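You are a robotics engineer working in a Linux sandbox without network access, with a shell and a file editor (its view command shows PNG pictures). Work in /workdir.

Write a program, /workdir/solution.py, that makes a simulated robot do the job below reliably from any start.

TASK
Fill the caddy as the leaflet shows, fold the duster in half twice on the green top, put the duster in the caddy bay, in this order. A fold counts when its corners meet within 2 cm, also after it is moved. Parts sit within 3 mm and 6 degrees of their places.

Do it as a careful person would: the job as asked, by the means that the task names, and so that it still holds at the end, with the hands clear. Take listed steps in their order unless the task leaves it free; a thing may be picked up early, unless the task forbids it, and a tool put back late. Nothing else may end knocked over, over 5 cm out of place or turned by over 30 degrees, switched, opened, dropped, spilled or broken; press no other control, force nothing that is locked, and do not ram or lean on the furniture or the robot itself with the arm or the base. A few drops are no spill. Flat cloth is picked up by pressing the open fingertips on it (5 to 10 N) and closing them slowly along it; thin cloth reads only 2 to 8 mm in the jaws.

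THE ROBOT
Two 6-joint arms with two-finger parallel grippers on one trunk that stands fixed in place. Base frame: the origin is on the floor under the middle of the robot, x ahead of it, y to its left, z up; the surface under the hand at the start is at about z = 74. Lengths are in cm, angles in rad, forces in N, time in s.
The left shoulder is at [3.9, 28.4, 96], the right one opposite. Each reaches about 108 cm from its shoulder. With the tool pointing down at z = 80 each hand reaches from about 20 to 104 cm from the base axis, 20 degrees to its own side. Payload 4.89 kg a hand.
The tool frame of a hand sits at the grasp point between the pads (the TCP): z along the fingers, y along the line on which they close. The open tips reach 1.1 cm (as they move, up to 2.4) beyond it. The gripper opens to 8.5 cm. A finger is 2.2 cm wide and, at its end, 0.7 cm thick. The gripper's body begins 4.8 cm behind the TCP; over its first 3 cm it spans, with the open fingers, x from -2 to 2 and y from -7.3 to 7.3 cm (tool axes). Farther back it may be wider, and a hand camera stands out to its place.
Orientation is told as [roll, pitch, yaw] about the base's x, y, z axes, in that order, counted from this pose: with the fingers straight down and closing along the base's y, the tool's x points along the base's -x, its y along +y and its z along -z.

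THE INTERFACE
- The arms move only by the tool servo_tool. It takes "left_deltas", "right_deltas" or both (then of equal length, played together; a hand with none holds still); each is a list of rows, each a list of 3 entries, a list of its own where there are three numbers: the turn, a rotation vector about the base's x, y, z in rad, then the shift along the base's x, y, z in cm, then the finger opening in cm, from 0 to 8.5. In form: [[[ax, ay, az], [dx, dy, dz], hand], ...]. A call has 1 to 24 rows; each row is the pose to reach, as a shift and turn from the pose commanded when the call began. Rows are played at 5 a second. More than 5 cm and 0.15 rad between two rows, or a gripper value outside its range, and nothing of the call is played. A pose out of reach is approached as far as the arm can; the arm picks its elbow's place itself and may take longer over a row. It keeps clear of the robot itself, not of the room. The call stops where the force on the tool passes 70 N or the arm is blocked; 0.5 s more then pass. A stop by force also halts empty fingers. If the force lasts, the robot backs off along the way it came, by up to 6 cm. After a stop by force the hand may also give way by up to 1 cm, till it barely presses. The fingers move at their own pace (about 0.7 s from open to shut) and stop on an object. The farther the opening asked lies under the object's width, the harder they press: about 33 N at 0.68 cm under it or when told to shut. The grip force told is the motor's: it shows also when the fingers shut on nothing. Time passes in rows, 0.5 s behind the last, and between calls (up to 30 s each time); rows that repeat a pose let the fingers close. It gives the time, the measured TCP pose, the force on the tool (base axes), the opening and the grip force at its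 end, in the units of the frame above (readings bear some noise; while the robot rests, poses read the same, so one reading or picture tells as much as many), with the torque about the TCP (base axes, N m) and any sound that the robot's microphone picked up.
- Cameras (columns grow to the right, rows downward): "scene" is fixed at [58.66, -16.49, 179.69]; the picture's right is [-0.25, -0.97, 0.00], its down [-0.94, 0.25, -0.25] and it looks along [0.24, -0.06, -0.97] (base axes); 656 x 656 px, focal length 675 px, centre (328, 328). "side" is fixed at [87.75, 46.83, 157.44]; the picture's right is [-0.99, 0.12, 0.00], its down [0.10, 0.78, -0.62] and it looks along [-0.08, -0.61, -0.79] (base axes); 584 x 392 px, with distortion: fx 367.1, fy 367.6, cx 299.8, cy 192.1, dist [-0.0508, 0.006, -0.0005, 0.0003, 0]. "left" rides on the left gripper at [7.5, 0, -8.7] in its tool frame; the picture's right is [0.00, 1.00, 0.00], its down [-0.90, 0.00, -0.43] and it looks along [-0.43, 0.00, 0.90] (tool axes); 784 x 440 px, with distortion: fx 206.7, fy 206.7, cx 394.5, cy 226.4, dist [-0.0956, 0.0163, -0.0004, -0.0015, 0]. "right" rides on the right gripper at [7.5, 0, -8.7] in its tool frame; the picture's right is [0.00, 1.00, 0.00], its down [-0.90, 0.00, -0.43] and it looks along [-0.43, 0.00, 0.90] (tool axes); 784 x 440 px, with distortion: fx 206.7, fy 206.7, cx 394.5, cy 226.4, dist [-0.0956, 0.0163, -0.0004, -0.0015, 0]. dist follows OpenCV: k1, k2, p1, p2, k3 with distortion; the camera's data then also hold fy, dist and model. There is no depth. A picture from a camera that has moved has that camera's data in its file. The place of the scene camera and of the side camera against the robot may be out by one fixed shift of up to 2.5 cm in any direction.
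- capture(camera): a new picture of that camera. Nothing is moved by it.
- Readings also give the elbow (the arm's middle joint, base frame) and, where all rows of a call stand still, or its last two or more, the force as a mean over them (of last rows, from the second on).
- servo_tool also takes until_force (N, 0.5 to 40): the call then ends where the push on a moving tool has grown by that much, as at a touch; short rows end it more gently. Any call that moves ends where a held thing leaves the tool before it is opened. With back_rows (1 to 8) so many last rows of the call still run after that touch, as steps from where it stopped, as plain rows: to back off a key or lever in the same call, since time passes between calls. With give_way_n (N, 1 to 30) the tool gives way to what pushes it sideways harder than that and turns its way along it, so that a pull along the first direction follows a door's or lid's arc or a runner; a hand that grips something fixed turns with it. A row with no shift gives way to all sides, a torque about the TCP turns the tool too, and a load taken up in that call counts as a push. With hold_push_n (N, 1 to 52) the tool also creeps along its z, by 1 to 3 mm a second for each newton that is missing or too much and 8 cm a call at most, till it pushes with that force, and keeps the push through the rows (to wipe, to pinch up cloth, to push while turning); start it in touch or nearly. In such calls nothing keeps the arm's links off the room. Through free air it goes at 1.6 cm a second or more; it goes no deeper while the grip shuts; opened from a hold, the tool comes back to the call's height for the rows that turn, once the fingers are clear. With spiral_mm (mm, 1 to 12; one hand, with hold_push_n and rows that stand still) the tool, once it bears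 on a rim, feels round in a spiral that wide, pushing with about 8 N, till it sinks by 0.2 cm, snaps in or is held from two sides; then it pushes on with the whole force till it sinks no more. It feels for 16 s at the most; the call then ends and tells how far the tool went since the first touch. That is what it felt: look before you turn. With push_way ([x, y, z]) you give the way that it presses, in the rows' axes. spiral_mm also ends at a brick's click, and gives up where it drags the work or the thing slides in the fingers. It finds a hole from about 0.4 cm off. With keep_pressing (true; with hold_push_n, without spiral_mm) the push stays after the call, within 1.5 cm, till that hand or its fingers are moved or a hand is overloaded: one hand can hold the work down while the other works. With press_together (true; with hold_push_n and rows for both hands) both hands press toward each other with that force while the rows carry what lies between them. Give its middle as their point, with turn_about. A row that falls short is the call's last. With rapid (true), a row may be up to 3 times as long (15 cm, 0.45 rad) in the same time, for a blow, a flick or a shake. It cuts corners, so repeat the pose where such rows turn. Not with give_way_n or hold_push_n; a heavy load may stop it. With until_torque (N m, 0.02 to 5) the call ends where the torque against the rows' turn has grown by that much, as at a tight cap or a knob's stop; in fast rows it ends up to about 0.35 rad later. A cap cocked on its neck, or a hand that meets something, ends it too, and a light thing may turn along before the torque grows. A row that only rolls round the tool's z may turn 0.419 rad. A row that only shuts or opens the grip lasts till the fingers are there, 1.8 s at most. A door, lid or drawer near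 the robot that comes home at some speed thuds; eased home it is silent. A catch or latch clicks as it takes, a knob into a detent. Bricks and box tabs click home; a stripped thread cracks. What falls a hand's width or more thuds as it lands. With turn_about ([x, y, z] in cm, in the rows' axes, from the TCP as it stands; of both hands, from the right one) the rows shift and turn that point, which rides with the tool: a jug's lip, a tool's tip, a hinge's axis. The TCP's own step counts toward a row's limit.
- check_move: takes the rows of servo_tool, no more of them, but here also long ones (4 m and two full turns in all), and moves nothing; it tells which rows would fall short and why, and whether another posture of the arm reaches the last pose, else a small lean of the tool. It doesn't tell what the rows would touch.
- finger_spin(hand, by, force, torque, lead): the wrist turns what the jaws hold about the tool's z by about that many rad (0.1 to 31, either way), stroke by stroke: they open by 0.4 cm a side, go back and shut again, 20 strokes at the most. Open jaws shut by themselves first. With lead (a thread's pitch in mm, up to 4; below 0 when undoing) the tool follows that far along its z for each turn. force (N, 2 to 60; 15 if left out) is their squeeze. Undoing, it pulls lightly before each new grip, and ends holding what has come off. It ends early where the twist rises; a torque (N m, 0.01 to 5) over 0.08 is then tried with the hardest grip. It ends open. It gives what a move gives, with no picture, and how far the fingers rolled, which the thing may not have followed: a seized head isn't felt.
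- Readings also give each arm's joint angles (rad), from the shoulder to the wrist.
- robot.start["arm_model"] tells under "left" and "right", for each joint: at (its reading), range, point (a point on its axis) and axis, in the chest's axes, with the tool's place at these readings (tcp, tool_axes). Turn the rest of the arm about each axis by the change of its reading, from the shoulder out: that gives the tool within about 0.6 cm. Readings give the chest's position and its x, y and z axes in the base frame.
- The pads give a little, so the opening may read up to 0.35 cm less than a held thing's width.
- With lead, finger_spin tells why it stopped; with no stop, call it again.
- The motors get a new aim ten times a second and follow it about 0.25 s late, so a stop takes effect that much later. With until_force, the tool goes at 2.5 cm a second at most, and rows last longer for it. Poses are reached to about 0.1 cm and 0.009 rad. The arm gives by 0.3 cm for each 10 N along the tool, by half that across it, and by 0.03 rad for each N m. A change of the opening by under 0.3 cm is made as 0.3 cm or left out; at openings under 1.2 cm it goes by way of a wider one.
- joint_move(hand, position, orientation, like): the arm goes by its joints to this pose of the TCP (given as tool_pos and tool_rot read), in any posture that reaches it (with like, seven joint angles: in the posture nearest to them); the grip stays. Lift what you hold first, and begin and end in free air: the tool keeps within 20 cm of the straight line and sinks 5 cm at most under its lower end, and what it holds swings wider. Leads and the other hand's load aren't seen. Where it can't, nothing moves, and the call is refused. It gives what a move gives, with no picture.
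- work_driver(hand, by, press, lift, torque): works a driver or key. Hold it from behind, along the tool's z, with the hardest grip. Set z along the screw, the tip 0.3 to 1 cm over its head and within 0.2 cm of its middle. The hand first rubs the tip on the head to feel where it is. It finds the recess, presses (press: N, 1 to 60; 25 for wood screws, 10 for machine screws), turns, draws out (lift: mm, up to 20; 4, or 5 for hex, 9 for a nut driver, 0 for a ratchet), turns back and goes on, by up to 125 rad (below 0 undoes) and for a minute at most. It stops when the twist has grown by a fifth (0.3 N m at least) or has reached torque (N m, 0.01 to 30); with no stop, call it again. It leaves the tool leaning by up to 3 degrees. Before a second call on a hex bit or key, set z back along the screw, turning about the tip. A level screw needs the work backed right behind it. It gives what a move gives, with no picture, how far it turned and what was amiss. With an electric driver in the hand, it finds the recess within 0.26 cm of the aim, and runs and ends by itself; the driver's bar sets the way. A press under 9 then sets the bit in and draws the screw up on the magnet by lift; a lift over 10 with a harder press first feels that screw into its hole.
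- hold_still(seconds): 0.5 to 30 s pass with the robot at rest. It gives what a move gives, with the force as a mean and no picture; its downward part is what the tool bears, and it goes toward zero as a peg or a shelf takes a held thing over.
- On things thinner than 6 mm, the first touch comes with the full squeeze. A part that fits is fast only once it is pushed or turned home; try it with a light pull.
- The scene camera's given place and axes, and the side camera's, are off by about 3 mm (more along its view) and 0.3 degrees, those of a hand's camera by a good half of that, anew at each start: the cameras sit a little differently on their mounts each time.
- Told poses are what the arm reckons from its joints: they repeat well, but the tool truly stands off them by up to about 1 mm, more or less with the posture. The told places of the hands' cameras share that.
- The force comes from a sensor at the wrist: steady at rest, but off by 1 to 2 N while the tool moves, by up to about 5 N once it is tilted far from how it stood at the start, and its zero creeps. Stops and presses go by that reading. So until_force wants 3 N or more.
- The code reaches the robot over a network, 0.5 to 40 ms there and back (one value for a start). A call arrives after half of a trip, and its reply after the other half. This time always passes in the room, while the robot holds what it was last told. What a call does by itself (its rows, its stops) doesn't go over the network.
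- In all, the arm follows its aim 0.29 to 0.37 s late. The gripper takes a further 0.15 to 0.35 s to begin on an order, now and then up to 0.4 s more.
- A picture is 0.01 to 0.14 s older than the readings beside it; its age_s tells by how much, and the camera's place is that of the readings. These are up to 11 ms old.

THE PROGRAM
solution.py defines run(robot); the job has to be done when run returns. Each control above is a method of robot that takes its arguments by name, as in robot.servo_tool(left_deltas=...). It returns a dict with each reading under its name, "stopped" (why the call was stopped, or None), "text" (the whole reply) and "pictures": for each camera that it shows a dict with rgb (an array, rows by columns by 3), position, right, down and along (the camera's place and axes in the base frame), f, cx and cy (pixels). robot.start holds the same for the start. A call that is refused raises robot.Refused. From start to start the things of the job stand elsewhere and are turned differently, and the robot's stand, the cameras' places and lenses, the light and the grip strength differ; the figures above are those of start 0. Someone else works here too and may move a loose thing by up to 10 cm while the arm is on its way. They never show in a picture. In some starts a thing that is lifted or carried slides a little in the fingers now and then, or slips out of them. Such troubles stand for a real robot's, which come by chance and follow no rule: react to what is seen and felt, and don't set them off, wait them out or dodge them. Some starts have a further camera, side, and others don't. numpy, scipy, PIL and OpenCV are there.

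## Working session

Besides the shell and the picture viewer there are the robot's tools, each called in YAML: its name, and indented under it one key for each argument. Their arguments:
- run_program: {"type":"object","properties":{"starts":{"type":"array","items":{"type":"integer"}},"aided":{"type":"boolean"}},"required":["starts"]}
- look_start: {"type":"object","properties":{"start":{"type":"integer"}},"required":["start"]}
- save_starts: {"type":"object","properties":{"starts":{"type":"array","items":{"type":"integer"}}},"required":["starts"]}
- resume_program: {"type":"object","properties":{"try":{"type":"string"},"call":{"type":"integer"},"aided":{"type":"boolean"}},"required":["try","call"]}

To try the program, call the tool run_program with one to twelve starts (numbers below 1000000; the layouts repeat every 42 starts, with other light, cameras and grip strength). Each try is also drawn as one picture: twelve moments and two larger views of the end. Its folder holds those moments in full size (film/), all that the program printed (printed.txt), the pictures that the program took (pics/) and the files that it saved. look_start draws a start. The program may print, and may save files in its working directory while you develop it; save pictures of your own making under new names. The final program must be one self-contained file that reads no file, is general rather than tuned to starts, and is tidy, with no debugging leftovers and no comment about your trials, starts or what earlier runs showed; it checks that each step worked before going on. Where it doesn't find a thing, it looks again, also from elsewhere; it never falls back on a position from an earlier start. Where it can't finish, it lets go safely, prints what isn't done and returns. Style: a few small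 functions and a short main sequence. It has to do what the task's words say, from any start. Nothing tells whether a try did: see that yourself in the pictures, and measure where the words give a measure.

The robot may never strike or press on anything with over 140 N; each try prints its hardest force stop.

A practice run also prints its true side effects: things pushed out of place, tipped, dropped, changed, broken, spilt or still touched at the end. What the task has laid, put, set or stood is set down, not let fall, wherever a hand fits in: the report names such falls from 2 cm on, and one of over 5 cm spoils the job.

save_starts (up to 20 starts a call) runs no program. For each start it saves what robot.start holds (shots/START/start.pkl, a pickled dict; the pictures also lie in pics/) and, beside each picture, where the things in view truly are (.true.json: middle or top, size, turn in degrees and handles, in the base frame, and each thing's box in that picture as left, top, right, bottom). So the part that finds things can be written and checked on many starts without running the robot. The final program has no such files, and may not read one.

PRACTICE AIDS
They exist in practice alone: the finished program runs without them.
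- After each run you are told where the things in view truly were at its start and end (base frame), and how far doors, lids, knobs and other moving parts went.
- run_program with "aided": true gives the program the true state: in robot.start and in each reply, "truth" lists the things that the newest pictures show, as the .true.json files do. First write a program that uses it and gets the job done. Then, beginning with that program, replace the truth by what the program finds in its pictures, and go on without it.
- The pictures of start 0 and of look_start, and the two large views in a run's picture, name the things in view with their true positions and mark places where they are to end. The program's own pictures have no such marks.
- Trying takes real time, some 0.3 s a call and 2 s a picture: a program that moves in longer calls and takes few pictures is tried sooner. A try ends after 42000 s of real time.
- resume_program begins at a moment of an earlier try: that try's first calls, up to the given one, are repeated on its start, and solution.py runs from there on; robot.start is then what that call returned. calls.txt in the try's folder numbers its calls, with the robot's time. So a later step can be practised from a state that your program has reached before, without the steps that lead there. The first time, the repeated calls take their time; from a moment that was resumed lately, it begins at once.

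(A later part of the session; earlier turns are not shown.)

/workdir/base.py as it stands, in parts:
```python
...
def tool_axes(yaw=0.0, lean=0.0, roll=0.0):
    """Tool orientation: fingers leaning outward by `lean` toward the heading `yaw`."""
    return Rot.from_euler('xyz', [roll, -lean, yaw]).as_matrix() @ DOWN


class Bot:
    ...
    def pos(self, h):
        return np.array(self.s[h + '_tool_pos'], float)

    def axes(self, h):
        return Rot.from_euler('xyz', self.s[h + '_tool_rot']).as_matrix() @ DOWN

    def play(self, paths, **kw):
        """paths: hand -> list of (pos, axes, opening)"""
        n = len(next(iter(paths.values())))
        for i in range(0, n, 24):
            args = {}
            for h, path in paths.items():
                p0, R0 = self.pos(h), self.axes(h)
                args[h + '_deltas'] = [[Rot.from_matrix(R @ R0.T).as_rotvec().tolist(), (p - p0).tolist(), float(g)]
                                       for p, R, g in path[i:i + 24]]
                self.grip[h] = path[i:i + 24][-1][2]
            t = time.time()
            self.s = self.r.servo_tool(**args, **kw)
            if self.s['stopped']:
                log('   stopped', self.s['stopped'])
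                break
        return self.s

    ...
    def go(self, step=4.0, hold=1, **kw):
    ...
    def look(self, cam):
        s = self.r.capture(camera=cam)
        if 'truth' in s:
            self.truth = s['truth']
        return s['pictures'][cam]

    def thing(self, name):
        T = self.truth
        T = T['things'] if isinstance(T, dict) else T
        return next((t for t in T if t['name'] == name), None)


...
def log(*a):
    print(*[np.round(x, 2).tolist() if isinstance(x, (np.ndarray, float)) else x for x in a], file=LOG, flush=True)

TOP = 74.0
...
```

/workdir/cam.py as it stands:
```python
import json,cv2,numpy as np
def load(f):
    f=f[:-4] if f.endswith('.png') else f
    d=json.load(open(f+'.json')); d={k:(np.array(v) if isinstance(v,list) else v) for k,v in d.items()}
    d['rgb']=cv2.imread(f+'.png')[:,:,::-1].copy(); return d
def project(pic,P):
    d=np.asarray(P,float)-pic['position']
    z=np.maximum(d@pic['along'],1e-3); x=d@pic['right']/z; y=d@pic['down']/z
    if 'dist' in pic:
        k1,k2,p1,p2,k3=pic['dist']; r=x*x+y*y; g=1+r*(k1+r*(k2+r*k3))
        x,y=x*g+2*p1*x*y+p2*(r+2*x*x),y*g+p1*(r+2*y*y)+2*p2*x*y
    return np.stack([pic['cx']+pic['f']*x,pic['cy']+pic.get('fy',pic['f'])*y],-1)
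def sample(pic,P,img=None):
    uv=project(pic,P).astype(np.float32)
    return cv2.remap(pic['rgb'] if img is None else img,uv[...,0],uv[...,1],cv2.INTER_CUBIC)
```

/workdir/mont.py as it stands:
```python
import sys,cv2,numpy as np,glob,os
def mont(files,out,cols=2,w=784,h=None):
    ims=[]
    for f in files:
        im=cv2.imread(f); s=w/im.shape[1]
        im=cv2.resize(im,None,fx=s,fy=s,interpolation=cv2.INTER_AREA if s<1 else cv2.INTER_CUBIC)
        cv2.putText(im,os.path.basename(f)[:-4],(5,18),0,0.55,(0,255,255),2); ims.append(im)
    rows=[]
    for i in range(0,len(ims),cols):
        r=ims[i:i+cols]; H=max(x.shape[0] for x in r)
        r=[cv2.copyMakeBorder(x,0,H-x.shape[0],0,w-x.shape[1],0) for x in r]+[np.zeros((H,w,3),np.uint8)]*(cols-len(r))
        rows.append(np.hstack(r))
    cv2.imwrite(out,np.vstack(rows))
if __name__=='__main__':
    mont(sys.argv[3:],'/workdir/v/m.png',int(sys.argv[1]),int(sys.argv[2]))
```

```bash
cd /workdir; sh_(){ sed -e 's/stopped in row [0-9]* (right hand): //g; s/the force on the tool changed by as much as was asked; the commanded pose now lies on the row.s line, as far along as the tool got/TOUCH/g; s/; the commanded pose is now the measured one//g' | grep -v "stopped TOUCH"; }; cat runs/004_start1/log.txt | sh_ | sed -n 6,24p | cut -c1-220; echo; cat runs/004_start2/log.txt | sh_ | head -8 | cut -c1-260; echo; for s in 2 4 5 8; do echo $s; cat runs/004_start$s/log.txt | sh_ | grep -B3 -A1 spiral | grep -v stopped | cut -c1-130 | head -12; done; grep -h held runs/004*/log.txt | awk '{ if ($6>1) print }'; grep MOVED runs/004*/log.txt
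```

```text
magenta ink pot lean 0.0 yaws 0.0 0.61 clear 1.2 1.11
   grip 3.17 23.4 [0.2, -0.1, 0.6]
   stopped the held thing left the tool
   held 2.5 [20.78, 18.71, -3.3] 90 [0.0, 0.02]
   down None 74.2 [0.0, -0.1, 1.1]
   end [20.78, 18.73] [73.3, 77.9] 90 [77.3, -58.5, 75.1] -105.0 36.4
yellow ink pot lean 0.0 yaws 0.0 0.0 clear 1.2 1.2
   grip 3.2 23.2 [0.0, 0.3, 0.6]
   held 3.17 [0.03, 0.04, -0.49] 0 [-0.0, 0.01]
   down TOUCH 75.26 [-0.2, 0.3, 1.6]
   end [0.03, 0.05] [74.8, 79.0] 0 [77.3, -58.5, 75.1] -105.0 51.6
black ink pot lean 0.0 yaws 0.0 0.52 clear 1.2 1.12
   grip 3.17 23.2 [0.2, -0.1, 0.6]
   stopped the held thing left the tool
   held 2.5 [19.67, 59.57, -3.32] 90 [0.0, -0.1]
   down None 74.18 [0.0, 0.0, 0.6]
   end [19.67, 59.47] [73.8, 77.4] 90 [77.3, -58.5, 75.1] -105.0 72.9
stand magnifier lean 0.35 yaws 0.0 0.0 clear 1.2 1.2
   grip 4.0 23.3 [-0.5, 0.6, 0.6]

cyan ink pot lean 0.0 yaws 0.0 0.0 clear 1.2 1.2
   grip 2.52 0.1 [-0.4, 0.1, 0.3]
   held 2.52 [4.43, 8.0, -2.84] 0 [-0.0, 0.02]
   down None 74.18 [-0.6, 0.2, -0.1]
   end [4.43, 8.02] [74.0, 78.2] 0 [83.9, -47.4, 75.1] -86.0 18.0
magenta ink pot lean 0.0 yaws 0.0 0.0 clear 1.2 1.2
   grip 3.2 23.8 [-0.5, 0.2, -0.3]
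   held 3.2 [-0.11, -0.03, 0.04] 0 [0.07, 0.04]

2
   grip 3.17 23.6 [-0.2, -0.3, 0.7]
   held 3.17 [0.0, -0.01, -0.02] 1 [0.1, 0.01]
   down TOUCH 76.07 [0.3, 0.9, -0.2]
   spiral None [0.08, -0.03, 74.76] [2.2, 0.8, 6.3] 64.7 ['the right tool went since the first touch: [0.01, 0.01, -0.05]']
   end [0.05, -0.13] [74.8, 79.0] 0 [84.0, -47.4, 75.1] -87.0 67.9
--
   grip 3.2 23.7 [-0.9, 0.5, 0.4]
   held 3.2 [0.11, -0.04, 0.01] 0 [0.07, 0.01]
   down TOUCH 76.1 [-0.2, -0.1, -0.4]
   spiral None [0.07, 0.06, 74.73] [-0.8, -0.7, 7.8] 99.6 ['the right tool went since the first touch: [0.03, 0.0, -0.05]']
   end [-0.08, -0.05] [74.8, 79.0] 0 [84.3, -47.5, 75.1] -88.0 102.8
--
4
   grip 3.2 36.3 [1.0, -0.2, 0.8]
   held 3.2 [0.01, -0.02, 0.03] 0 [0.06, 0.02]
   down TOUCH 76.1 [0.6, 0.3, -1.0]
   spiral None [-0.0, 0.02, 74.76] [-0.8, -0.4, 8.0] 32.4 ['the right tool went since the first touch: [0.01, 0.04, -0.04]']
   end [0.07, 0.0] [74.8, 79.0] 0 [73.3, -44.6, 75.1] -158.0 35.8
--
   grip 3.17 36.2 [0.0, -0.8, 0.6]
   held 3.17 [0.03, -0.02, -0.02] 0 [-0.0, -0.03]
   down TOUCH 76.12 [0.3, -0.5, -0.7]
   spiral None [-0.04, 0.09, 74.81] [-0.3, -2.2, 8.0] 101.4 ['the right tool went since the first touch: [-0.02, 0.04, -0.03]']
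   end [0.06, 0.07] [74.8, 79.0] 0 [73.2, -44.8, 75.1] -159.0 104.8
--
5
   grip 3.15 22.0 [0.2, -0.3, 0.5]
   held 3.15 [-0.04, 0.02, -0.03] 0 [-0.01, 0.04]
   down TOUCH 76.17 [0.4, -0.1, 0.0]
   spiral None [0.01, 0.04, 74.69] [-0.8, 1.5, 8.2] 50.5 ['the right tool went since the first touch: [0.0, 0.05, -0.16]']
   end [0.05, 0.06] [74.8, 79.0] 0 [80.1, -51.3, 75.1] -156.0 53.9
8
   held 1.75 [0.05, 0.11, 0.0] 1 [0.07, -0.03]
   down TOUCH 76.12 [-0.7, -0.2, 0.1]
   spiral it sank and bears again, or is held from two sides [-0.08, -0.03, 74.23] [0.3, -0.1, 0.6] 130.2 ['the right tool went si
   end [-0.08, 0.08] [74.8, 80.0] 0 [82.4, -54.6, 75.1] -85.0 133.1
--
   grip 1.58 13.8 [-0.7, 0.1, -0.3]
   held 1.58 [-0.03, 0.02, 0.04] 1 [0.04, 0.04]
   down TOUCH 76.1 [-0.4, 0.3, -0.4]
   spiral None [0.38, 0.11, 74.27] [-0.2, 0.6, 10.5] 166.1 ['the right tool went since the first touch: [0.38, 0.09, -0.5]']
   end [0.1, -0.07] [74.8, 79.4] 0 [82.8, -54.5, 75.1] -86.0 169.7
   held 2.5 [20.78, 18.71, -3.3] 90 [0.0, 0.02]
   held 2.5 [19.67, 59.57, -3.32] 90 [0.0, -0.1]
```

```bash
cd /workdir; python3 - <<'E'
s=open('base.py').read()
s=s.replace("log('   stopped', self.s['stopped'])","'as was asked' in self.s['stopped'] or log('   stopped', self.s['stopped'][:110])")
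open('base.py','w').write(s)
E
cat > cl.py <<'E'

def duster(b, cam='scene', tag=''):
    b.look(cam)
    d = b.thing('duster')
    if d is None:
        b.look('left'); d = b.thing('duster')
    c = np.array(d['own_corners'])
    log(tag, 't', b.s['t'], 'corners', c, 'open', d['lies_open'], 'top', d['top_z'], {k: v for k, v in d.items() if k not in ('name', 'centre', 'corners', 'own_corners', 'lies_open', 'top_z', 'box')})
    return c

def pinch(b, spots, gap=3.5, push=7):
    b.go(**{h: ([*p[:2], TOP + 9], R, gap) for h, (p, R) in spots.items()}, hold=0)
    b.go(**{h: ([*p[:2], TOP + 3.4], R, gap) for h, (p, R) in spots.items()}, hold=0, step=3)
    for h in spots:
        s = b.go(**{h: ([*b.pos(h)[:2], TOP + 1.5],)}, step=0.4, hold=0, until_force=4)
        z0 = b.pos(h)[2]
        p, R = b.pos(h), b.axes(h)
        s = b.play({h: [(p, R, g) for g in [gap, *np.linspace(gap, 0, 6), 0]]}, hold_push_n=push)
        log('   pinch', h, z0, b.pos(h), s[h + '_opening'], s[h + '_wrist_force'], s['t'])

def drag(b, h, start, heading, length, height, R=None, low=TOP + 4):
    """hang over start, lower along heading"""
    u = np.array([np.cos(heading), np.sin(heading)])
    b.go(**{h: ([*b.pos(h)[:2], b.pos(h)[2] + 12],)}, hold=0)
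    b.go(**{h: ([*start, TOP + height], R)}, hold=2)
    b.go(**{h: ([*(start + u * length * 0.8), low + 4],)}, hold=0, step=3)
    b.go(**{h: ([*(start + u * length), low],)}, hold=0, step=3)
E
cat > exp.py <<'E'

def run(robot):
    b = Bot(robot)
    b.go(left=([65, 35, 100], tool_axes()), right=([55, -35, 100], tool_axes()))
    c = duster(b)
    pinch(b, {'left': (c[3] + [0, -0.5, 0], tool_axes())})
    b.go(left=([70, 15, 120], tool_axes(0, 0.2)), right=([58, -18, 108], tool_axes(0.9, 1.0)), hold=3)
    duster(b, 'right', 'hang'); b.look('side')
    b.go(left=([70, -8, 117],), right=([55, -35, 105], tool_axes()), hold=1)
    b.go(left=([70, 25, 82], tool_axes()), hold=0, step=3)
    b.go(left=([70, 38, 79], tool_axes()), hold=0, step=3)
    duster(b, 'side', 'dragged')
    b.go(right=([72, 0, 100], tool_axes(0.5)))
    duster(b, 'right', 'dragged')
E
cat base.py cl.py exp.py > solution.py
```

```text
(no output)
```

resume_program:
  try: "004_start0"
  call: 111
  aided: true

```text
start 0: the program ran to its end; ended at 196 s after 15 calls; force stops 0; side effects: proof cloth is still touched; picture: runs/005_start0/film.png
truly, at the start (base frame, cm): caddy middle [77.9, -45.5, 75.1], turned -86.0 degrees; cyan ink pot middle [97.7, -29.6, 76.1], turned 54.0 degrees; magenta ink pot middle [85.0, -1.4, 76.1], turned 132.0 degrees; yellow ink pot middle [60.7, -23.7, 76.1], turned 58.0 degrees; black ink pot middle [81.3, -26.5, 76.1], turned -58.0 degrees; stand magnifier middle [88.0, -23.9, 76.4], turned -112.0 degrees; dropper bottle middle [80.1, -12.9, 77.5], turned 50.0 degrees; small dabber middle [74.4, -28.1, 76.6], turned 177.0 degrees; round proof stamp middle [95.8, -13.8, 76.5], turned 153.0 degrees; marking crayon middle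 [66.9, -20.8, 76.3], turned -87.0 degrees; duster middle [71.7, 15.1, 76.1], its own corners [[75.6, 16.7, 74.1], [82.2, 12.2, 75.6], [64.4, 18.3, 74.1], [70.7, 24.4, 74.1]], 24% lying open; green top top [92.0, -15.0, 74.0], turned -90.0 degrees; caddy bay top [84.0, -45.1, 74.8], turned -86.0 degrees
truly, at the end (base frame, cm): caddy middle [77.9, -45.5, 75.1], turned -86.0 degrees; cyan ink pot middle [70.3, -38.2, 76.9], turned 53.0 degrees; magenta ink pot middle [70.6, -43.4, 76.9], turned 86.0 degrees; yellow ink pot middle [70.9, -48.6, 76.9], turned 13.0 degrees; black ink pot middle [71.3, -53.8, 76.9], turned -103.0 degrees; stand magnifier middle [63.9, -38.2, 77.2], turned -112.0 degrees; dropper bottle middle [64.3, -42.9, 78.3], turned -16.0 degrees; small dabber middle [64.4, -46.7, 77.4], turned 106.0 degrees; round proof stamp middle [65.1, -54.9, 77.3], turned 158.0 degrees; marking crayon middle [64.7, -50.3, 77.1], turned -157.0 degrees; duster middle [66.4, 22.0, 75.2], its own corners [[65.8, 12.0, 74.4], [70.9, 5.1, 74.6], [75.9, 24.0, 75.0], [69.4, 38.0, 74.7]], 43% lying open; green top top [92.0, -15.0, 74.0], turned -90.0 degrees; caddy bay top [84.0, -45.1, 74.8], turned -86.0 degrees
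```

```bash
cd /workdir; d=$(ls -d runs/* | tail -1); echo $d; cat $d/log.txt; python3 mont.py 2 784 $(ls $d/pics/*.png | tail -4)
```

```text
runs/005_start0
 t 172.5 corners [[75.6, 16.7, 74.1], [82.2, 12.2, 75.6], [64.4, 18.3, 74.1], [70.7, 24.4, 74.1]] open 0.24 top 80.0 {}
   pinch left 76.53 [70.77, 23.94, 76.61] 0.2 [0.2, -0.3, 6.7] 180.5
hang t 184.2 corners [[66.9, 17.5, 91.0], [69.6, 12.4, 80.6], [68.9, 9.0, 94.7], [70.2, 15.1, 115.3]] open 0.15 top 118.7 {}
dragged t 193.2 corners [[65.8, 11.9, 74.4], [70.9, 5.1, 74.6], [75.9, 24.0, 75.0], [69.4, 38.0, 74.7]] open 0.43 top 78.3 {}
dragged t 196.2 corners [[65.8, 12.0, 74.4], [70.9, 5.1, 74.6], [75.9, 24.0, 75.0], [69.4, 38.0, 74.7]] open 0.43 top 78.3 {}
```

View /workdir/v/m.png

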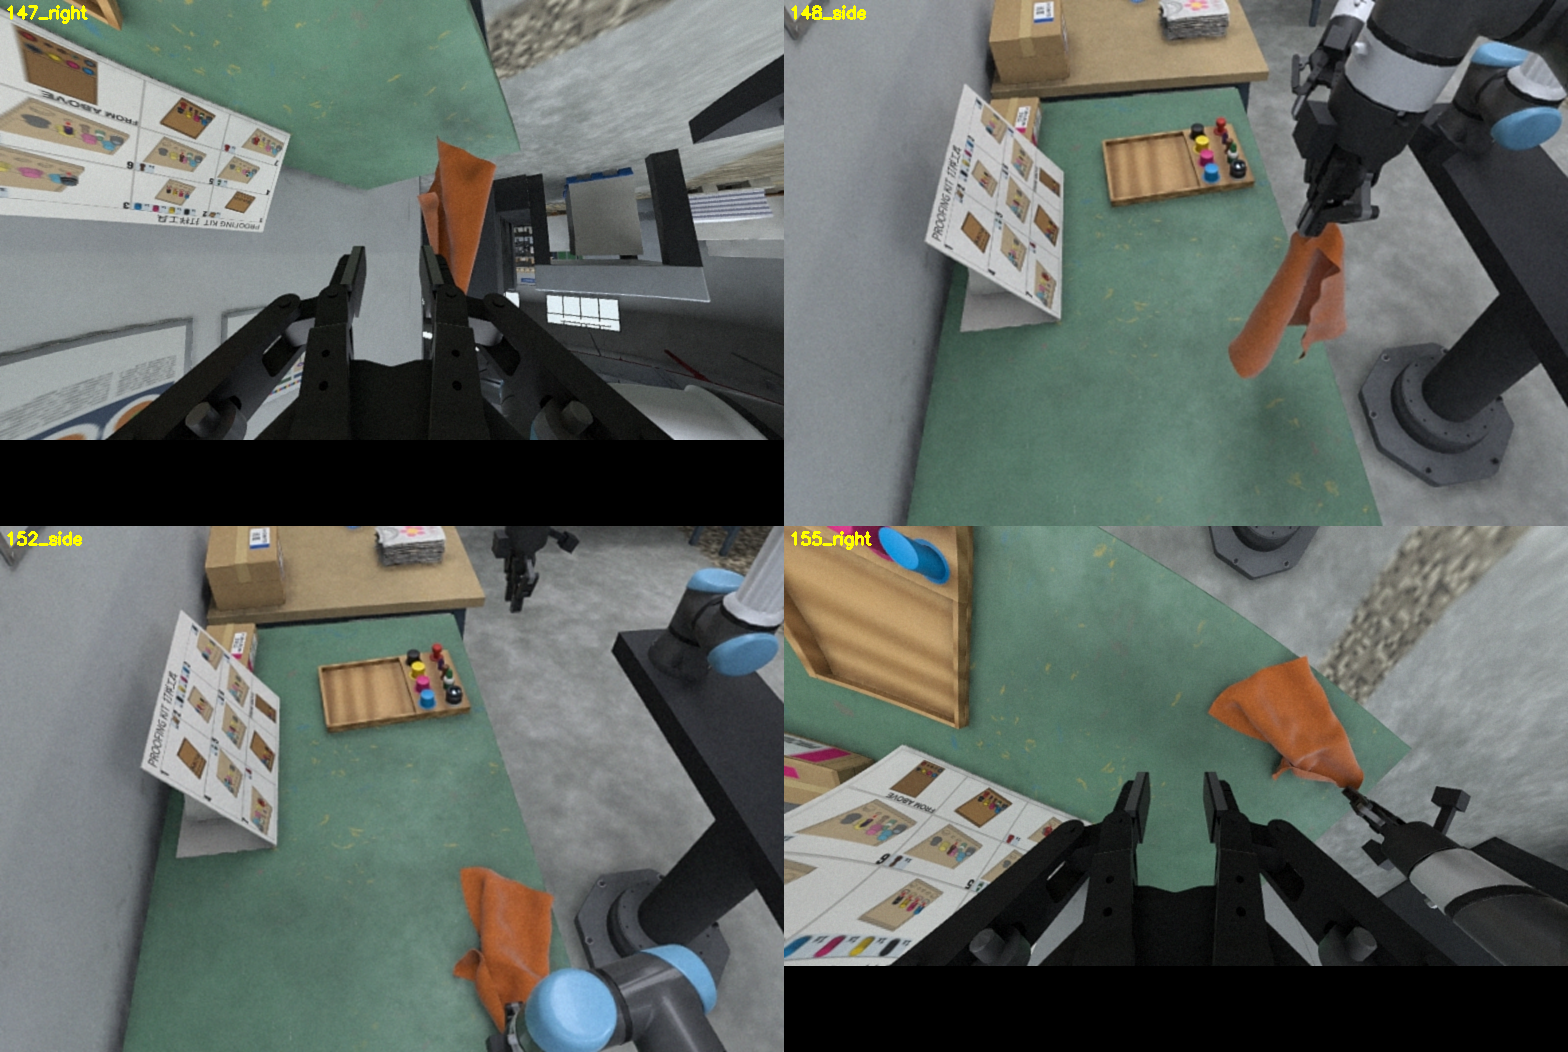

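```bash
cd /workdir; tail -1 runs/005_start0/calls.txt; cat > exp.py <<'E'

def run(robot):
    b = Bot(robot)
    b.go(left=(None, None, 3), hold=2)
    b.go(left=([69, 38, 92],), hold=0)
    c = duster(b, 'right')
    pinch(b, {'right': (c[1] + [0, 2.2, 0], tool_axes(1.3)), 'left': (c[2] + [-1.8, 1, 0], tool_axes(0))}, gap=2.8)
    duster(b, 'side', 'pinched')
    b.go(left=([72, 22, 110], tool_axes()), right=([72, 0, 110], tool_axes(0.6)), hold=1)
    duster(b, 'side', 'lifted')
    b.go(left=([62, 12, 108], tool_axes()), right=([62, -10, 108], tool_axes(0.0)), hold=1)
    s = b.go(left=([62, 17, 108], tool_axes()), right=([62, -15, 108], tool_axes(0.0)), hold=0, step=0.4, until_force=3)
    log(s['stopped'], b.pos('left'), b.pos('right'), s['left_wrist_force'], s['right_wrist_force'], s['left_opening'], s['right_opening'])
    duster(b, 'side', 'stretched')
    yl, yr = b.pos('left')[1] - 0.5, b.pos('right')[1] + 0.5
    for x, z in ((60, 103), (84, 81), (93, 77)):
        b.go(left=([x, yl, z], tool_axes(0, 0.2)), right=([x, yr, z], tool_axes(0, 0.2)), hold=0, step=3)
    duster(b, 'side', 'laid')
    b.go(left=(None, None, 3), right=(None, None, 3), hold=2)
    b.go(left=([93, yl, 84],), right=([93, yr, 84],), hold=0)
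    b.go(left=([68, 30, 105], tool_axes()), right=([70, -8, 102], tool_axes(), 8), hold=1)
    duster(b, 'right', 'free'); b.look('side')
E
cat base.py cl.py exp.py > solution.py
```

```text
126 196.2 s capture
```

resume_program:
  try: "005_start0"
  call: 126
  aided: true

```text
start 0: the program ran to its end; ended at 233 s after 24 calls; force stops 0; side effects: none; picture: runs/006_start0/film.png
truly, at the start (base frame, cm): caddy middle [77.9, -45.5, 75.1], turned -86.0 degrees; cyan ink pot middle [97.7, -29.6, 76.1], turned 54.0 degrees; magenta ink pot middle [85.0, -1.4, 76.1], turned 132.0 degrees; yellow ink pot middle [60.7, -23.7, 76.1], turned 58.0 degrees; black ink pot middle [81.3, -26.5, 76.1], turned -58.0 degrees; stand magnifier middle [88.0, -23.9, 76.4], turned -112.0 degrees; dropper bottle middle [80.1, -12.9, 77.5], turned 50.0 degrees; small dabber middle [74.4, -28.1, 76.6], turned 177.0 degrees; round proof stamp middle [95.8, -13.8, 76.5], turned 153.0 degrees; marking crayon middle [66.9, -20.8, 76.3], turned -87.0 degrees; duster middle [71.7, 15.1, 76.1], its own corners [[75.6, 16.7, 74.1], [82.2, 12.2, 75.6], [64.4, 18.3, 74.1], [70.7, 24.4, 74.1]], 24% lying open; green top top [92.0, -15.0, 74.0], turned -90.0 degrees; caddy bay top [84.0, -45.1, 74.8], turned -86.0 degrees
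truly, at the end (base frame, cm): caddy middle [77.9, -45.5, 75.1], turned -86.0 degrees; cyan ink pot middle [70.3, -38.2, 76.9], turned 53.0 degrees; magenta ink pot middle [70.6, -43.4, 76.9], turned 86.0 degrees; yellow ink pot middle [70.9, -48.6, 76.9], turned 13.0 degrees; black ink pot middle [71.3, -53.8, 76.9], turned -103.0 degrees; stand magnifier middle [63.9, -38.2, 77.2], turned -112.0 degrees; dropper bottle middle [64.3, -42.9, 78.3], turned -16.0 degrees; small dabber middle [64.4, -46.7, 77.4], turned 106.0 degrees; round proof stamp middle [65.1, -54.9, 77.3], turned 158.0 degrees; marking crayon middle [64.7, -50.3, 77.1], turned -157.0 degrees; duster middle [77.0, -12.2, 75.0], its own corners [[67.7, -19.9, 74.1], [93.6, -15.1, 76.5], [72.9, -26.8, 74.1], [75.4, 0.8, 74.1]], 46% lying open; green top top [92.0, -15.0, 74.0], turned -90.0 degrees; caddy bay top [84.0, -45.1, 74.8], turned -86.0 degrees
```

```bash
cd /workdir; d=$(ls -d runs/* | tail -1); echo $d; cat $d/log.txt; python3 mont.py 3 600 $(ls $d/pics/*.png | tail -6)
```

```text
runs/006_start0
 t 199.5 corners [[65.8, 11.9, 74.3], [70.9, 5.1, 74.6], [76.0, 23.9, 74.9], [65.0, 39.9, 74.1]] open 0.45 top 78.1 {}
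   pinch right 76.57 [70.93, 7.35, 76.58] 0.16 [-0.4, 1.6, 7.5] 207.8
   pinch left 76.57 [74.15, 24.88, 76.56] 0.0 [0.4, -0.9, 6.8] 213.2
pinched t 213.2 corners [[66.2, 11.5, 74.1], [70.6, 6.0, 75.8], [75.9, 25.2, 74.0], [65.3, 39.9, 74.1]] open 0.44 top 77.6 {}
lifted t 216.0 corners [[76.5, -3.6, 81.2], [70.9, -0.8, 109.1], [79.4, 5.4, 83.1], [71.1, 11.7, 74.1]] open 0.17 top 109.1 {}
None [62.01, 17.04, 107.98] [62.01, -14.99, 107.99] [-0.3, 0.1, 0.5] [-0.2, 0.2, -0.5] 0.0 0.16
stretched t 221.3 corners [[62.1, -22.0, 79.3], [60.6, -15.0, 107.3], [60.6, -22.1, 80.9], [67.0, 1.9, 74.1]] open 0.21 top 107.3 {}
laid t 227.2 corners [[67.3, -19.7, 74.1], [91.7, -14.5, 76.0], [72.2, -26.8, 74.2], [75.4, 0.8, 74.1]] open 0.45 top 78.8 {}
free t 233.0 corners [[67.7, -19.9, 74.1], [93.6, -15.1, 76.5], [72.9, -26.8, 74.1], [75.4, 0.8, 74.1]] open 0.46 top 78.6 {}
```

View /workdir/v/m.png

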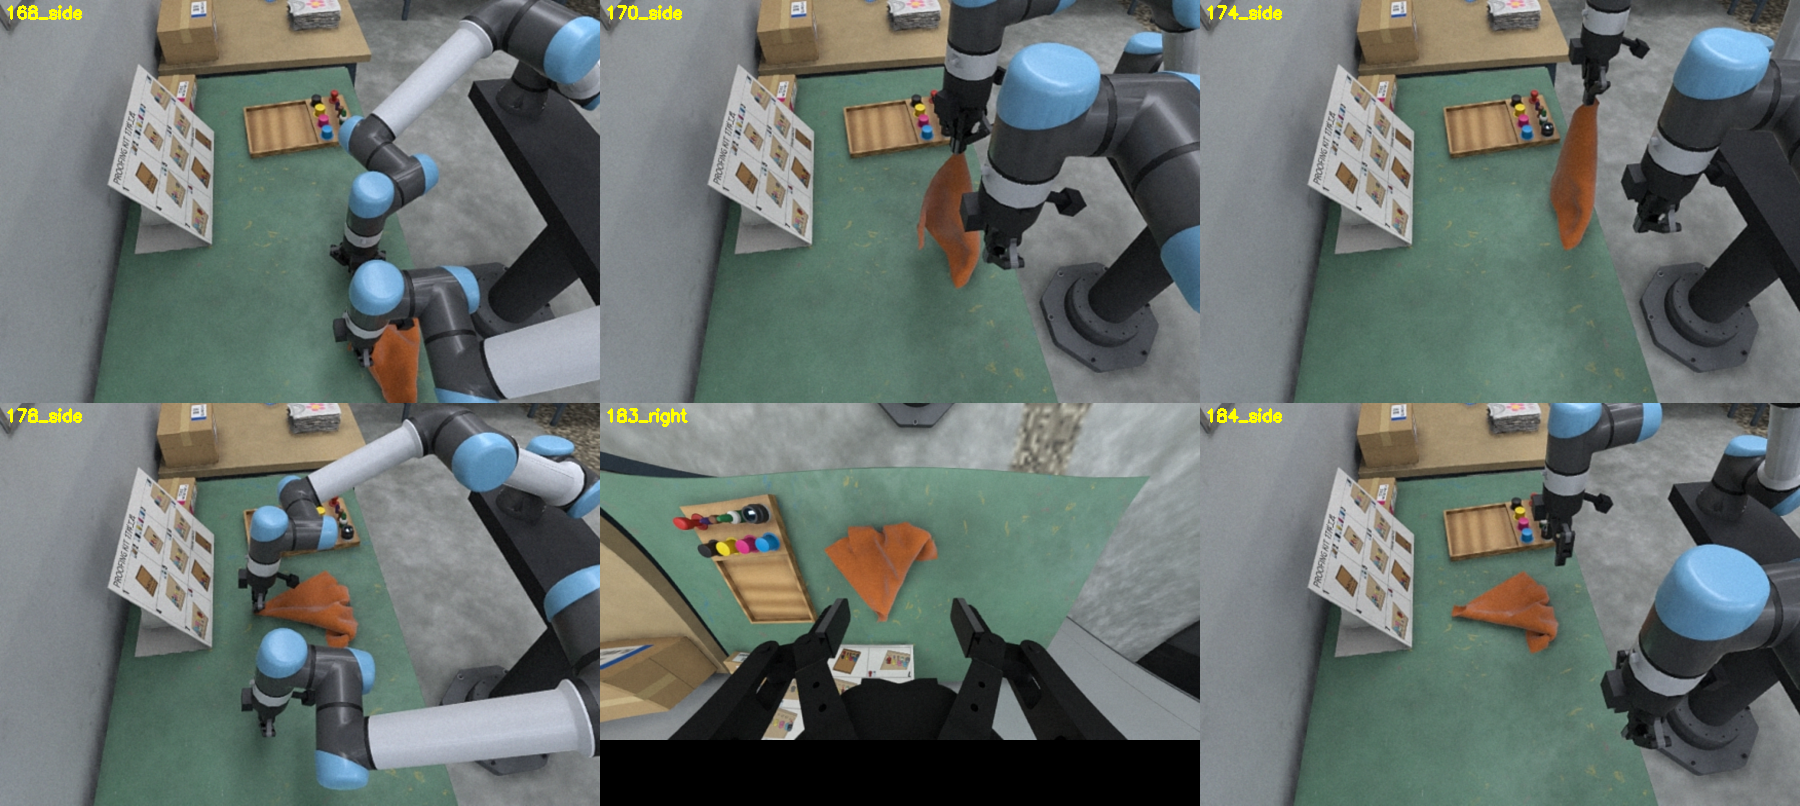

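```bash
cd /workdir; cat > top.py <<'E'
from cam import *
import sys,os
def topview(f,c=(78,0),half=28,res=0.1,z=74.2,marks=()):
    p=load(f)
    u,v=np.meshgrid(np.arange(half,-half,-res),np.arange(half,-half,-res))
    im=sample(p,np.stack([c[0]+v,c[1]+u,0*u+z],-1))[:,:,::-1].copy()
    for i,m in enumerate(marks):
        q=(int((half-(m[1]-c[1]))/res),int((half-(m[0]-c[0]))/res)); cv2.circle(im,q,3,(255,0,0),-1); cv2.putText(im,str(i),(q[0]+4,q[1]),0,.5,(255,255,255))
    cv2.putText(im,os.path.basename(f)[:-4],(5,18),0,0.5,(0,255,255),1)
    return im
E
python3 -c "
from top import *
a=topview('runs/005_start0/pics/155_right.png',(72,20),marks=[[65.8, 12.0, 74.4], [70.9, 5.1, 74.6], [75.9, 24.0, 75.0], [69.4, 38.0, 74.7]])
b=topview('runs/006_start0/pics/183_right.png',(78,-12),marks=[[67.7, -19.9, 74.1], [93.6, -15.1, 76.5], [72.9, -26.8, 74.1], [75.4, 0.8, 74.1]])
cv2.imwrite('v/m.png',np.hstack([a,b]))"; tail -1 runs/006_start0/calls.txt
```

```text
150 233.1 s capture
```

View /workdir/v/m.png

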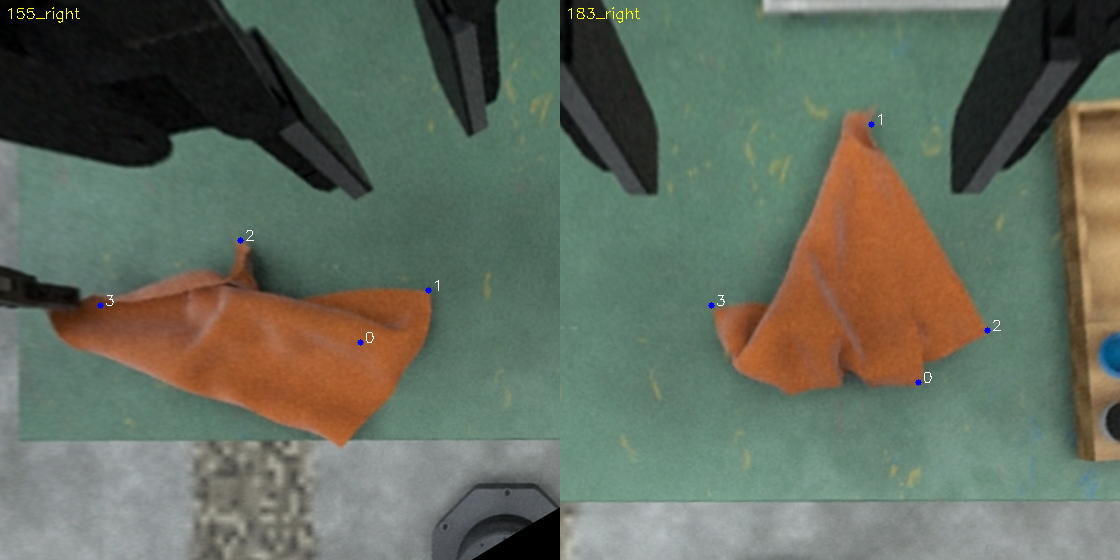

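```bash
cd /workdir; cat > exp.py <<'E'

def run(robot):
    b = Bot(robot)
    b.go(right=([70, -25, 95],), hold=0)
    pinch(b, {'right': (np.array([72.9, -26.8]) + 2.2 * np.array([0.25, 0.97]), tool_axes(1.32)), 'left': (np.array([75.4, 0.8]) + 2.2 * np.array([-0.55, -0.83]), tool_axes(0.98))}, gap=2.8)
    duster(b, 'right', 'pinched'); b.look('left')
    b.go(left=([72, 2, 108], tool_axes(0.8)), right=([72, -20, 108], tool_axes(1.4)), hold=0)
    b.go(left=([62, 12, 108], tool_axes(0.8)), right=([62, -10, 108], tool_axes(1.57)), hold=1)
    s = b.go(left=([62, 17, 108],), right=([62, -15, 108],), hold=0, step=0.4, until_force=3)
    log(s['stopped'], b.pos('left'), b.pos('right'), s['left_wrist_force'], s['right_wrist_force'], s['left_opening'], s['right_opening'])
    duster(b, 'side', 'stretched')
    yl, yr = b.pos('left')[1] - 0.5, b.pos('right')[1] + 0.5
    for x, z in ((60, 104), (80, 84), (89, 77.5)):
        b.go(left=([x, yl, z],), right=([x, yr, z],), hold=0, step=3)
    duster(b, 'side', 'laid')
    b.go(left=(None, None, 3), right=(None, None, 3), hold=2)
    b.go(left=([89, yl, 84],), right=([89, yr, 84],), hold=0)
    b.go(left=([68, 30, 105], tool_axes()), right=([72, -2, 102], tool_axes(), 8.5), hold=1)
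    duster(b, 'right', 'free'); b.look('side')
E
cat base.py cl.py exp.py > solution.py
```

```text
(no output)
```

resume_program:
  try: "006_start0"
  call: 150
  aided: true

```text
start 0: the program ran to its end; ended at 274 s after 22 calls; force stops 0; side effects: none; picture: runs/007_start0/film.png
truly, at the start (base frame, cm): caddy middle [77.9, -45.5, 75.1], turned -86.0 degrees; cyan ink pot middle [97.7, -29.6, 76.1], turned 54.0 degrees; magenta ink pot middle [85.0, -1.4, 76.1], turned 132.0 degrees; yellow ink pot middle [60.7, -23.7, 76.1], turned 58.0 degrees; black ink pot middle [81.3, -26.5, 76.1], turned -58.0 degrees; stand magnifier middle [88.0, -23.9, 76.4], turned -112.0 degrees; dropper bottle middle [80.1, -12.9, 77.5], turned 50.0 degrees; small dabber middle [74.4, -28.1, 76.6], turned 177.0 degrees; round proof stamp middle [95.8, -13.8, 76.5], turned 153.0 degrees; marking crayon middle [66.9, -20.8, 76.3], turned -87.0 degrees; duster middle [71.7, 15.1, 76.1], its own corners [[75.6, 16.7, 74.1], [82.2, 12.2, 75.6], [64.4, 18.3, 74.1], [70.7, 24.4, 74.1]], 24% lying open; green top top [92.0, -15.0, 74.0], turned -90.0 degrees; caddy bay top [84.0, -45.1, 74.8], turned -86.0 degrees
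truly, at the end (base frame, cm): caddy middle [77.9, -45.5, 75.1], turned -86.0 degrees; cyan ink pot middle [70.3, -38.2, 76.9], turned 53.0 degrees; magenta ink pot middle [70.6, -43.4, 76.9], turned 86.0 degrees; yellow ink pot middle [70.9, -48.6, 76.9], turned 13.0 degrees; black ink pot middle [71.3, -53.8, 76.9], turned -103.0 degrees; stand magnifier middle [63.9, -38.2, 77.2], turned -112.0 degrees; dropper bottle middle [64.3, -42.9, 78.3], turned -16.0 degrees; small dabber middle [64.4, -46.7, 77.4], turned 106.0 degrees; round proof stamp middle [65.1, -54.9, 77.3], turned 158.0 degrees; marking crayon middle [64.7, -50.3, 77.1], turned -157.0 degrees; duster middle [73.7, -9.2, 75.2], its own corners [[71.6, -8.2, 74.1], [68.6, -19.2, 74.2], [92.8, -14.7, 76.8], [67.1, -16.8, 74.1]], 40% lying open; green top top [92.0, -15.0, 74.0], turned -90.0 degrees; caddy bay top [84.0, -45.1, 74.8], turned -86.0 degrees
```

```bash
cd /workdir; d=$(ls -d runs/* | tail -1); echo $d; cat $d/log.txt; tail -1 $d/calls.txt; python3 mont.py 3 600 $(ls $d/pics/*.png | tail -6)
```

```text
runs/007_start0
   pinch right 76.57 [73.52, -24.62, 76.58] 0.2 [-1.2, -0.2, 8.5] 249.3
   pinch left 76.58 [74.21, -1.09, 76.56] 0.0 [-0.1, 0.0, 7.9] 254.3
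pinched t 254.3 corners [[67.9, -20.3, 74.1], [93.1, -16.3, 76.5], [73.1, -26.7, 75.4], [75.3, 1.1, 74.1]] open 0.43 top 78.5 {}
None [61.99, 17.0, 107.96] [62.04, -14.96, 108.01] [0.0, 0.1, 0.3] [0.2, 0.4, -0.6] 0.0 0.2
stretched t 261.8 corners [[70.3, -7.7, 74.2], [68.4, -15.0, 81.0], [62.1, -17.1, 106.9], [61.3, -16.3, 80.0]] open 0.13 top 106.9 {}
laid t 267.2 corners [[71.6, -8.2, 74.1], [68.6, -19.2, 74.3], [89.1, -16.7, 76.3], [67.1, -16.8, 74.1]] open 0.39 top 78.7 {}
free t 273.8 corners [[71.6, -8.2, 74.1], [68.6, -19.2, 74.2], [92.8, -14.7, 76.8], [67.1, -16.8, 74.1]] open 0.4 top 78.7 {}
172 273.9 s capture
```

View /workdir/v/m.png

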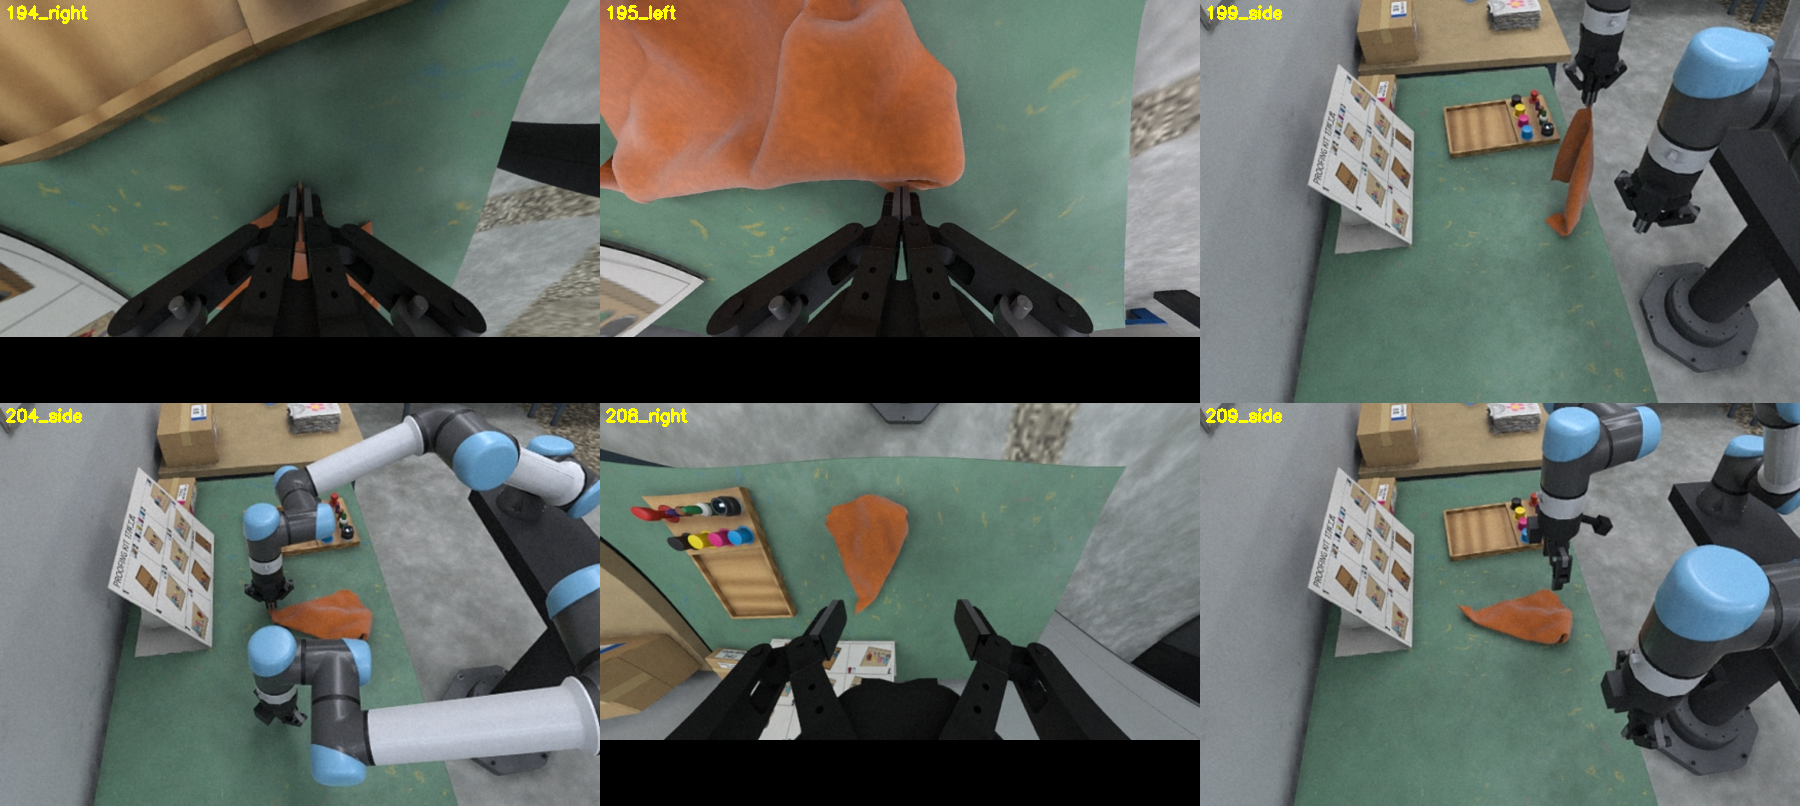

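```bash
cd /workdir; grep " 254" runs/007_start0/calls.txt; cat > exp.py <<'E'

def run(robot):
    b = Bot(robot)
    b.grip['right'] = 0
    for gap, inset in ((4.0, 2.2), (5.0, 3.0)):
        b.go(left=(b.pos('left') + [0, 0, 2], None, gap), hold=1)
        b.look('left')
        pinch(b, {'left': (np.array([75.4, 0.8]) + inset * np.array([-0.55, -0.83]), tool_axes(0.98))}, gap=gap)
        duster(b, 'left', 'pinched')
        if b.s['left_opening'] > 0.08: break
    b.go(left=([72, 2, 108], tool_axes(0.8)), right=([72, -20, 108], tool_axes(1.4)), hold=0)
    b.go(left=([62, 12, 108], tool_axes(0.8)), right=([62, -10, 108], tool_axes(1.57)), hold=1)
    s = b.go(left=([62, 17, 108],), right=([62, -15, 108],), hold=0, step=0.4, until_force=3)
    log(s['stopped'], b.pos('left'), b.pos('right'), s['left_wrist_force'], s['right_wrist_force'], s['left_opening'], s['right_opening'])
    duster(b, 'side', 'stretched')
    yl, yr = b.pos('left')[1] - 0.5, b.pos('right')[1] + 0.5
    for x, z in ((58, 108), (61, 102), (80, 84), (90, 77.5)):
        b.go(left=([x, yl, z],), right=([x, yr, z],), hold=0, step=3)
    duster(b, 'side', 'laid')
    b.go(left=(None, None, 3), right=(None, None, 3), hold=2)
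    b.go(left=([89, yl, 84],), right=([89, yr, 84],), hold=0)
    b.go(left=([68, 30, 105], tool_axes()), right=([72, -2, 102], tool_axes(), 8.5), hold=1)
    duster(b, 'right', 'free')
E
sed -i 's/TOP + 9\], R, gap/min(TOP + 9, b.pos(h)[2])], R, gap/' cl.py
cat base.py cl.py exp.py > solution.py
```

```text
157 254.3 s servo_tool
158 254.3 s capture
159 254.4 s capture
```

resume_program:
  try: "007_start0"
  call: 159
  aided: true

```text
start 0: the program ran to its end; ended at 281 s after 20 calls; force stops 0; side effects: none; picture: runs/008_start0/film.png
truly, at the start (base frame, cm): caddy middle [77.9, -45.5, 75.1], turned -86.0 degrees; cyan ink pot middle [97.7, -29.6, 76.1], turned 54.0 degrees; magenta ink pot middle [85.0, -1.4, 76.1], turned 132.0 degrees; yellow ink pot middle [60.7, -23.7, 76.1], turned 58.0 degrees; black ink pot middle [81.3, -26.5, 76.1], turned -58.0 degrees; stand magnifier middle [88.0, -23.9, 76.4], turned -112.0 degrees; dropper bottle middle [80.1, -12.9, 77.5], turned 50.0 degrees; small dabber middle [74.4, -28.1, 76.6], turned 177.0 degrees; round proof stamp middle [95.8, -13.8, 76.5], turned 153.0 degrees; marking crayon middle [66.9, -20.8, 76.3], turned -87.0 degrees; duster middle [71.7, 15.1, 76.1], its own corners [[75.6, 16.7, 74.1], [82.2, 12.2, 75.6], [64.4, 18.3, 74.1], [70.7, 24.4, 74.1]], 24% lying open; green top top [92.0, -15.0, 74.0], turned -90.0 degrees; caddy bay top [84.0, -45.1, 74.8], turned -86.0 degrees
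truly, at the end (base frame, cm): caddy middle [77.9, -45.5, 75.1], turned -86.0 degrees; cyan ink pot middle [70.3, -38.2, 76.9], turned 53.0 degrees; magenta ink pot middle [70.6, -43.4, 76.9], turned 86.0 degrees; yellow ink pot middle [70.9, -48.6, 76.9], turned 13.0 degrees; black ink pot middle [71.3, -53.8, 76.9], turned -103.0 degrees; stand magnifier middle [63.9, -38.2, 77.2], turned -112.0 degrees; dropper bottle middle [64.3, -42.9, 78.3], turned -16.0 degrees; small dabber middle [64.4, -46.7, 77.4], turned 106.0 degrees; round proof stamp middle [65.1, -54.9, 77.3], turned 158.0 degrees; marking crayon middle [64.7, -50.3, 77.1], turned -157.0 degrees; duster middle [85.6, 1.2, 75.4], its own corners [[83.9, -6.6, 74.4], [72.2, -3.1, 74.1], [89.4, -12.5, 76.4], [90.7, 15.0, 74.1]], 31% lying open; green top top [92.0, -15.0, 74.0], turned -90.0 degrees; caddy bay top [84.0, -45.1, 74.8], turned -86.0 degrees
```

```bash
cd /workdir; d=$(ls -d runs/* | tail -1); echo $d; cat $d/log.txt; tail -1 $d/calls.txt; python3 mont.py 3 600 $(ls $d/pics/*.png | tail -6)
```

```text
runs/008_start0
   pinch left 76.43 [74.23, -1.13, 76.56] 0.24 [-1.0, 0.5, 7.9] 261.9
pinched t 261.9 corners [[68.1, -20.3, 74.1], [93.1, -16.3, 76.5], [73.1, -26.7, 75.5], [75.5, 0.9, 75.3]] open 0.43 top 78.4 {}
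stopped in row 5 (right hand): the force on the tool changed by as much as was asked; the commanded pose now lies on the row's line, as far along as the tool got [61.99, 12.89, 108.0] [62.03, -10.9, 108.04] [-0.2, -2.2, 0.2] [0.2, 2.2, -0.6] 0.24 0.2
stretched t 267.5 corners [[59.0, -7.3, 100.5], [67.3, -2.0, 85.3], [62.1, -13.1, 106.9], [63.6, 14.6, 106.8]] open 0.19 top 106.9 {}
laid t 274.2 corners [[84.2, -6.6, 74.4], [72.2, -3.1, 74.1], [90.1, -12.6, 76.3], [91.6, 14.2, 76.3]] open 0.29 top 78.4 {}
free t 280.6 corners [[83.9, -6.6, 74.4], [72.2, -3.1, 74.1], [89.4, -12.5, 76.4], [90.7, 15.0, 74.1]] open 0.31 top 78.4 {}
179 280.7 s capture
```

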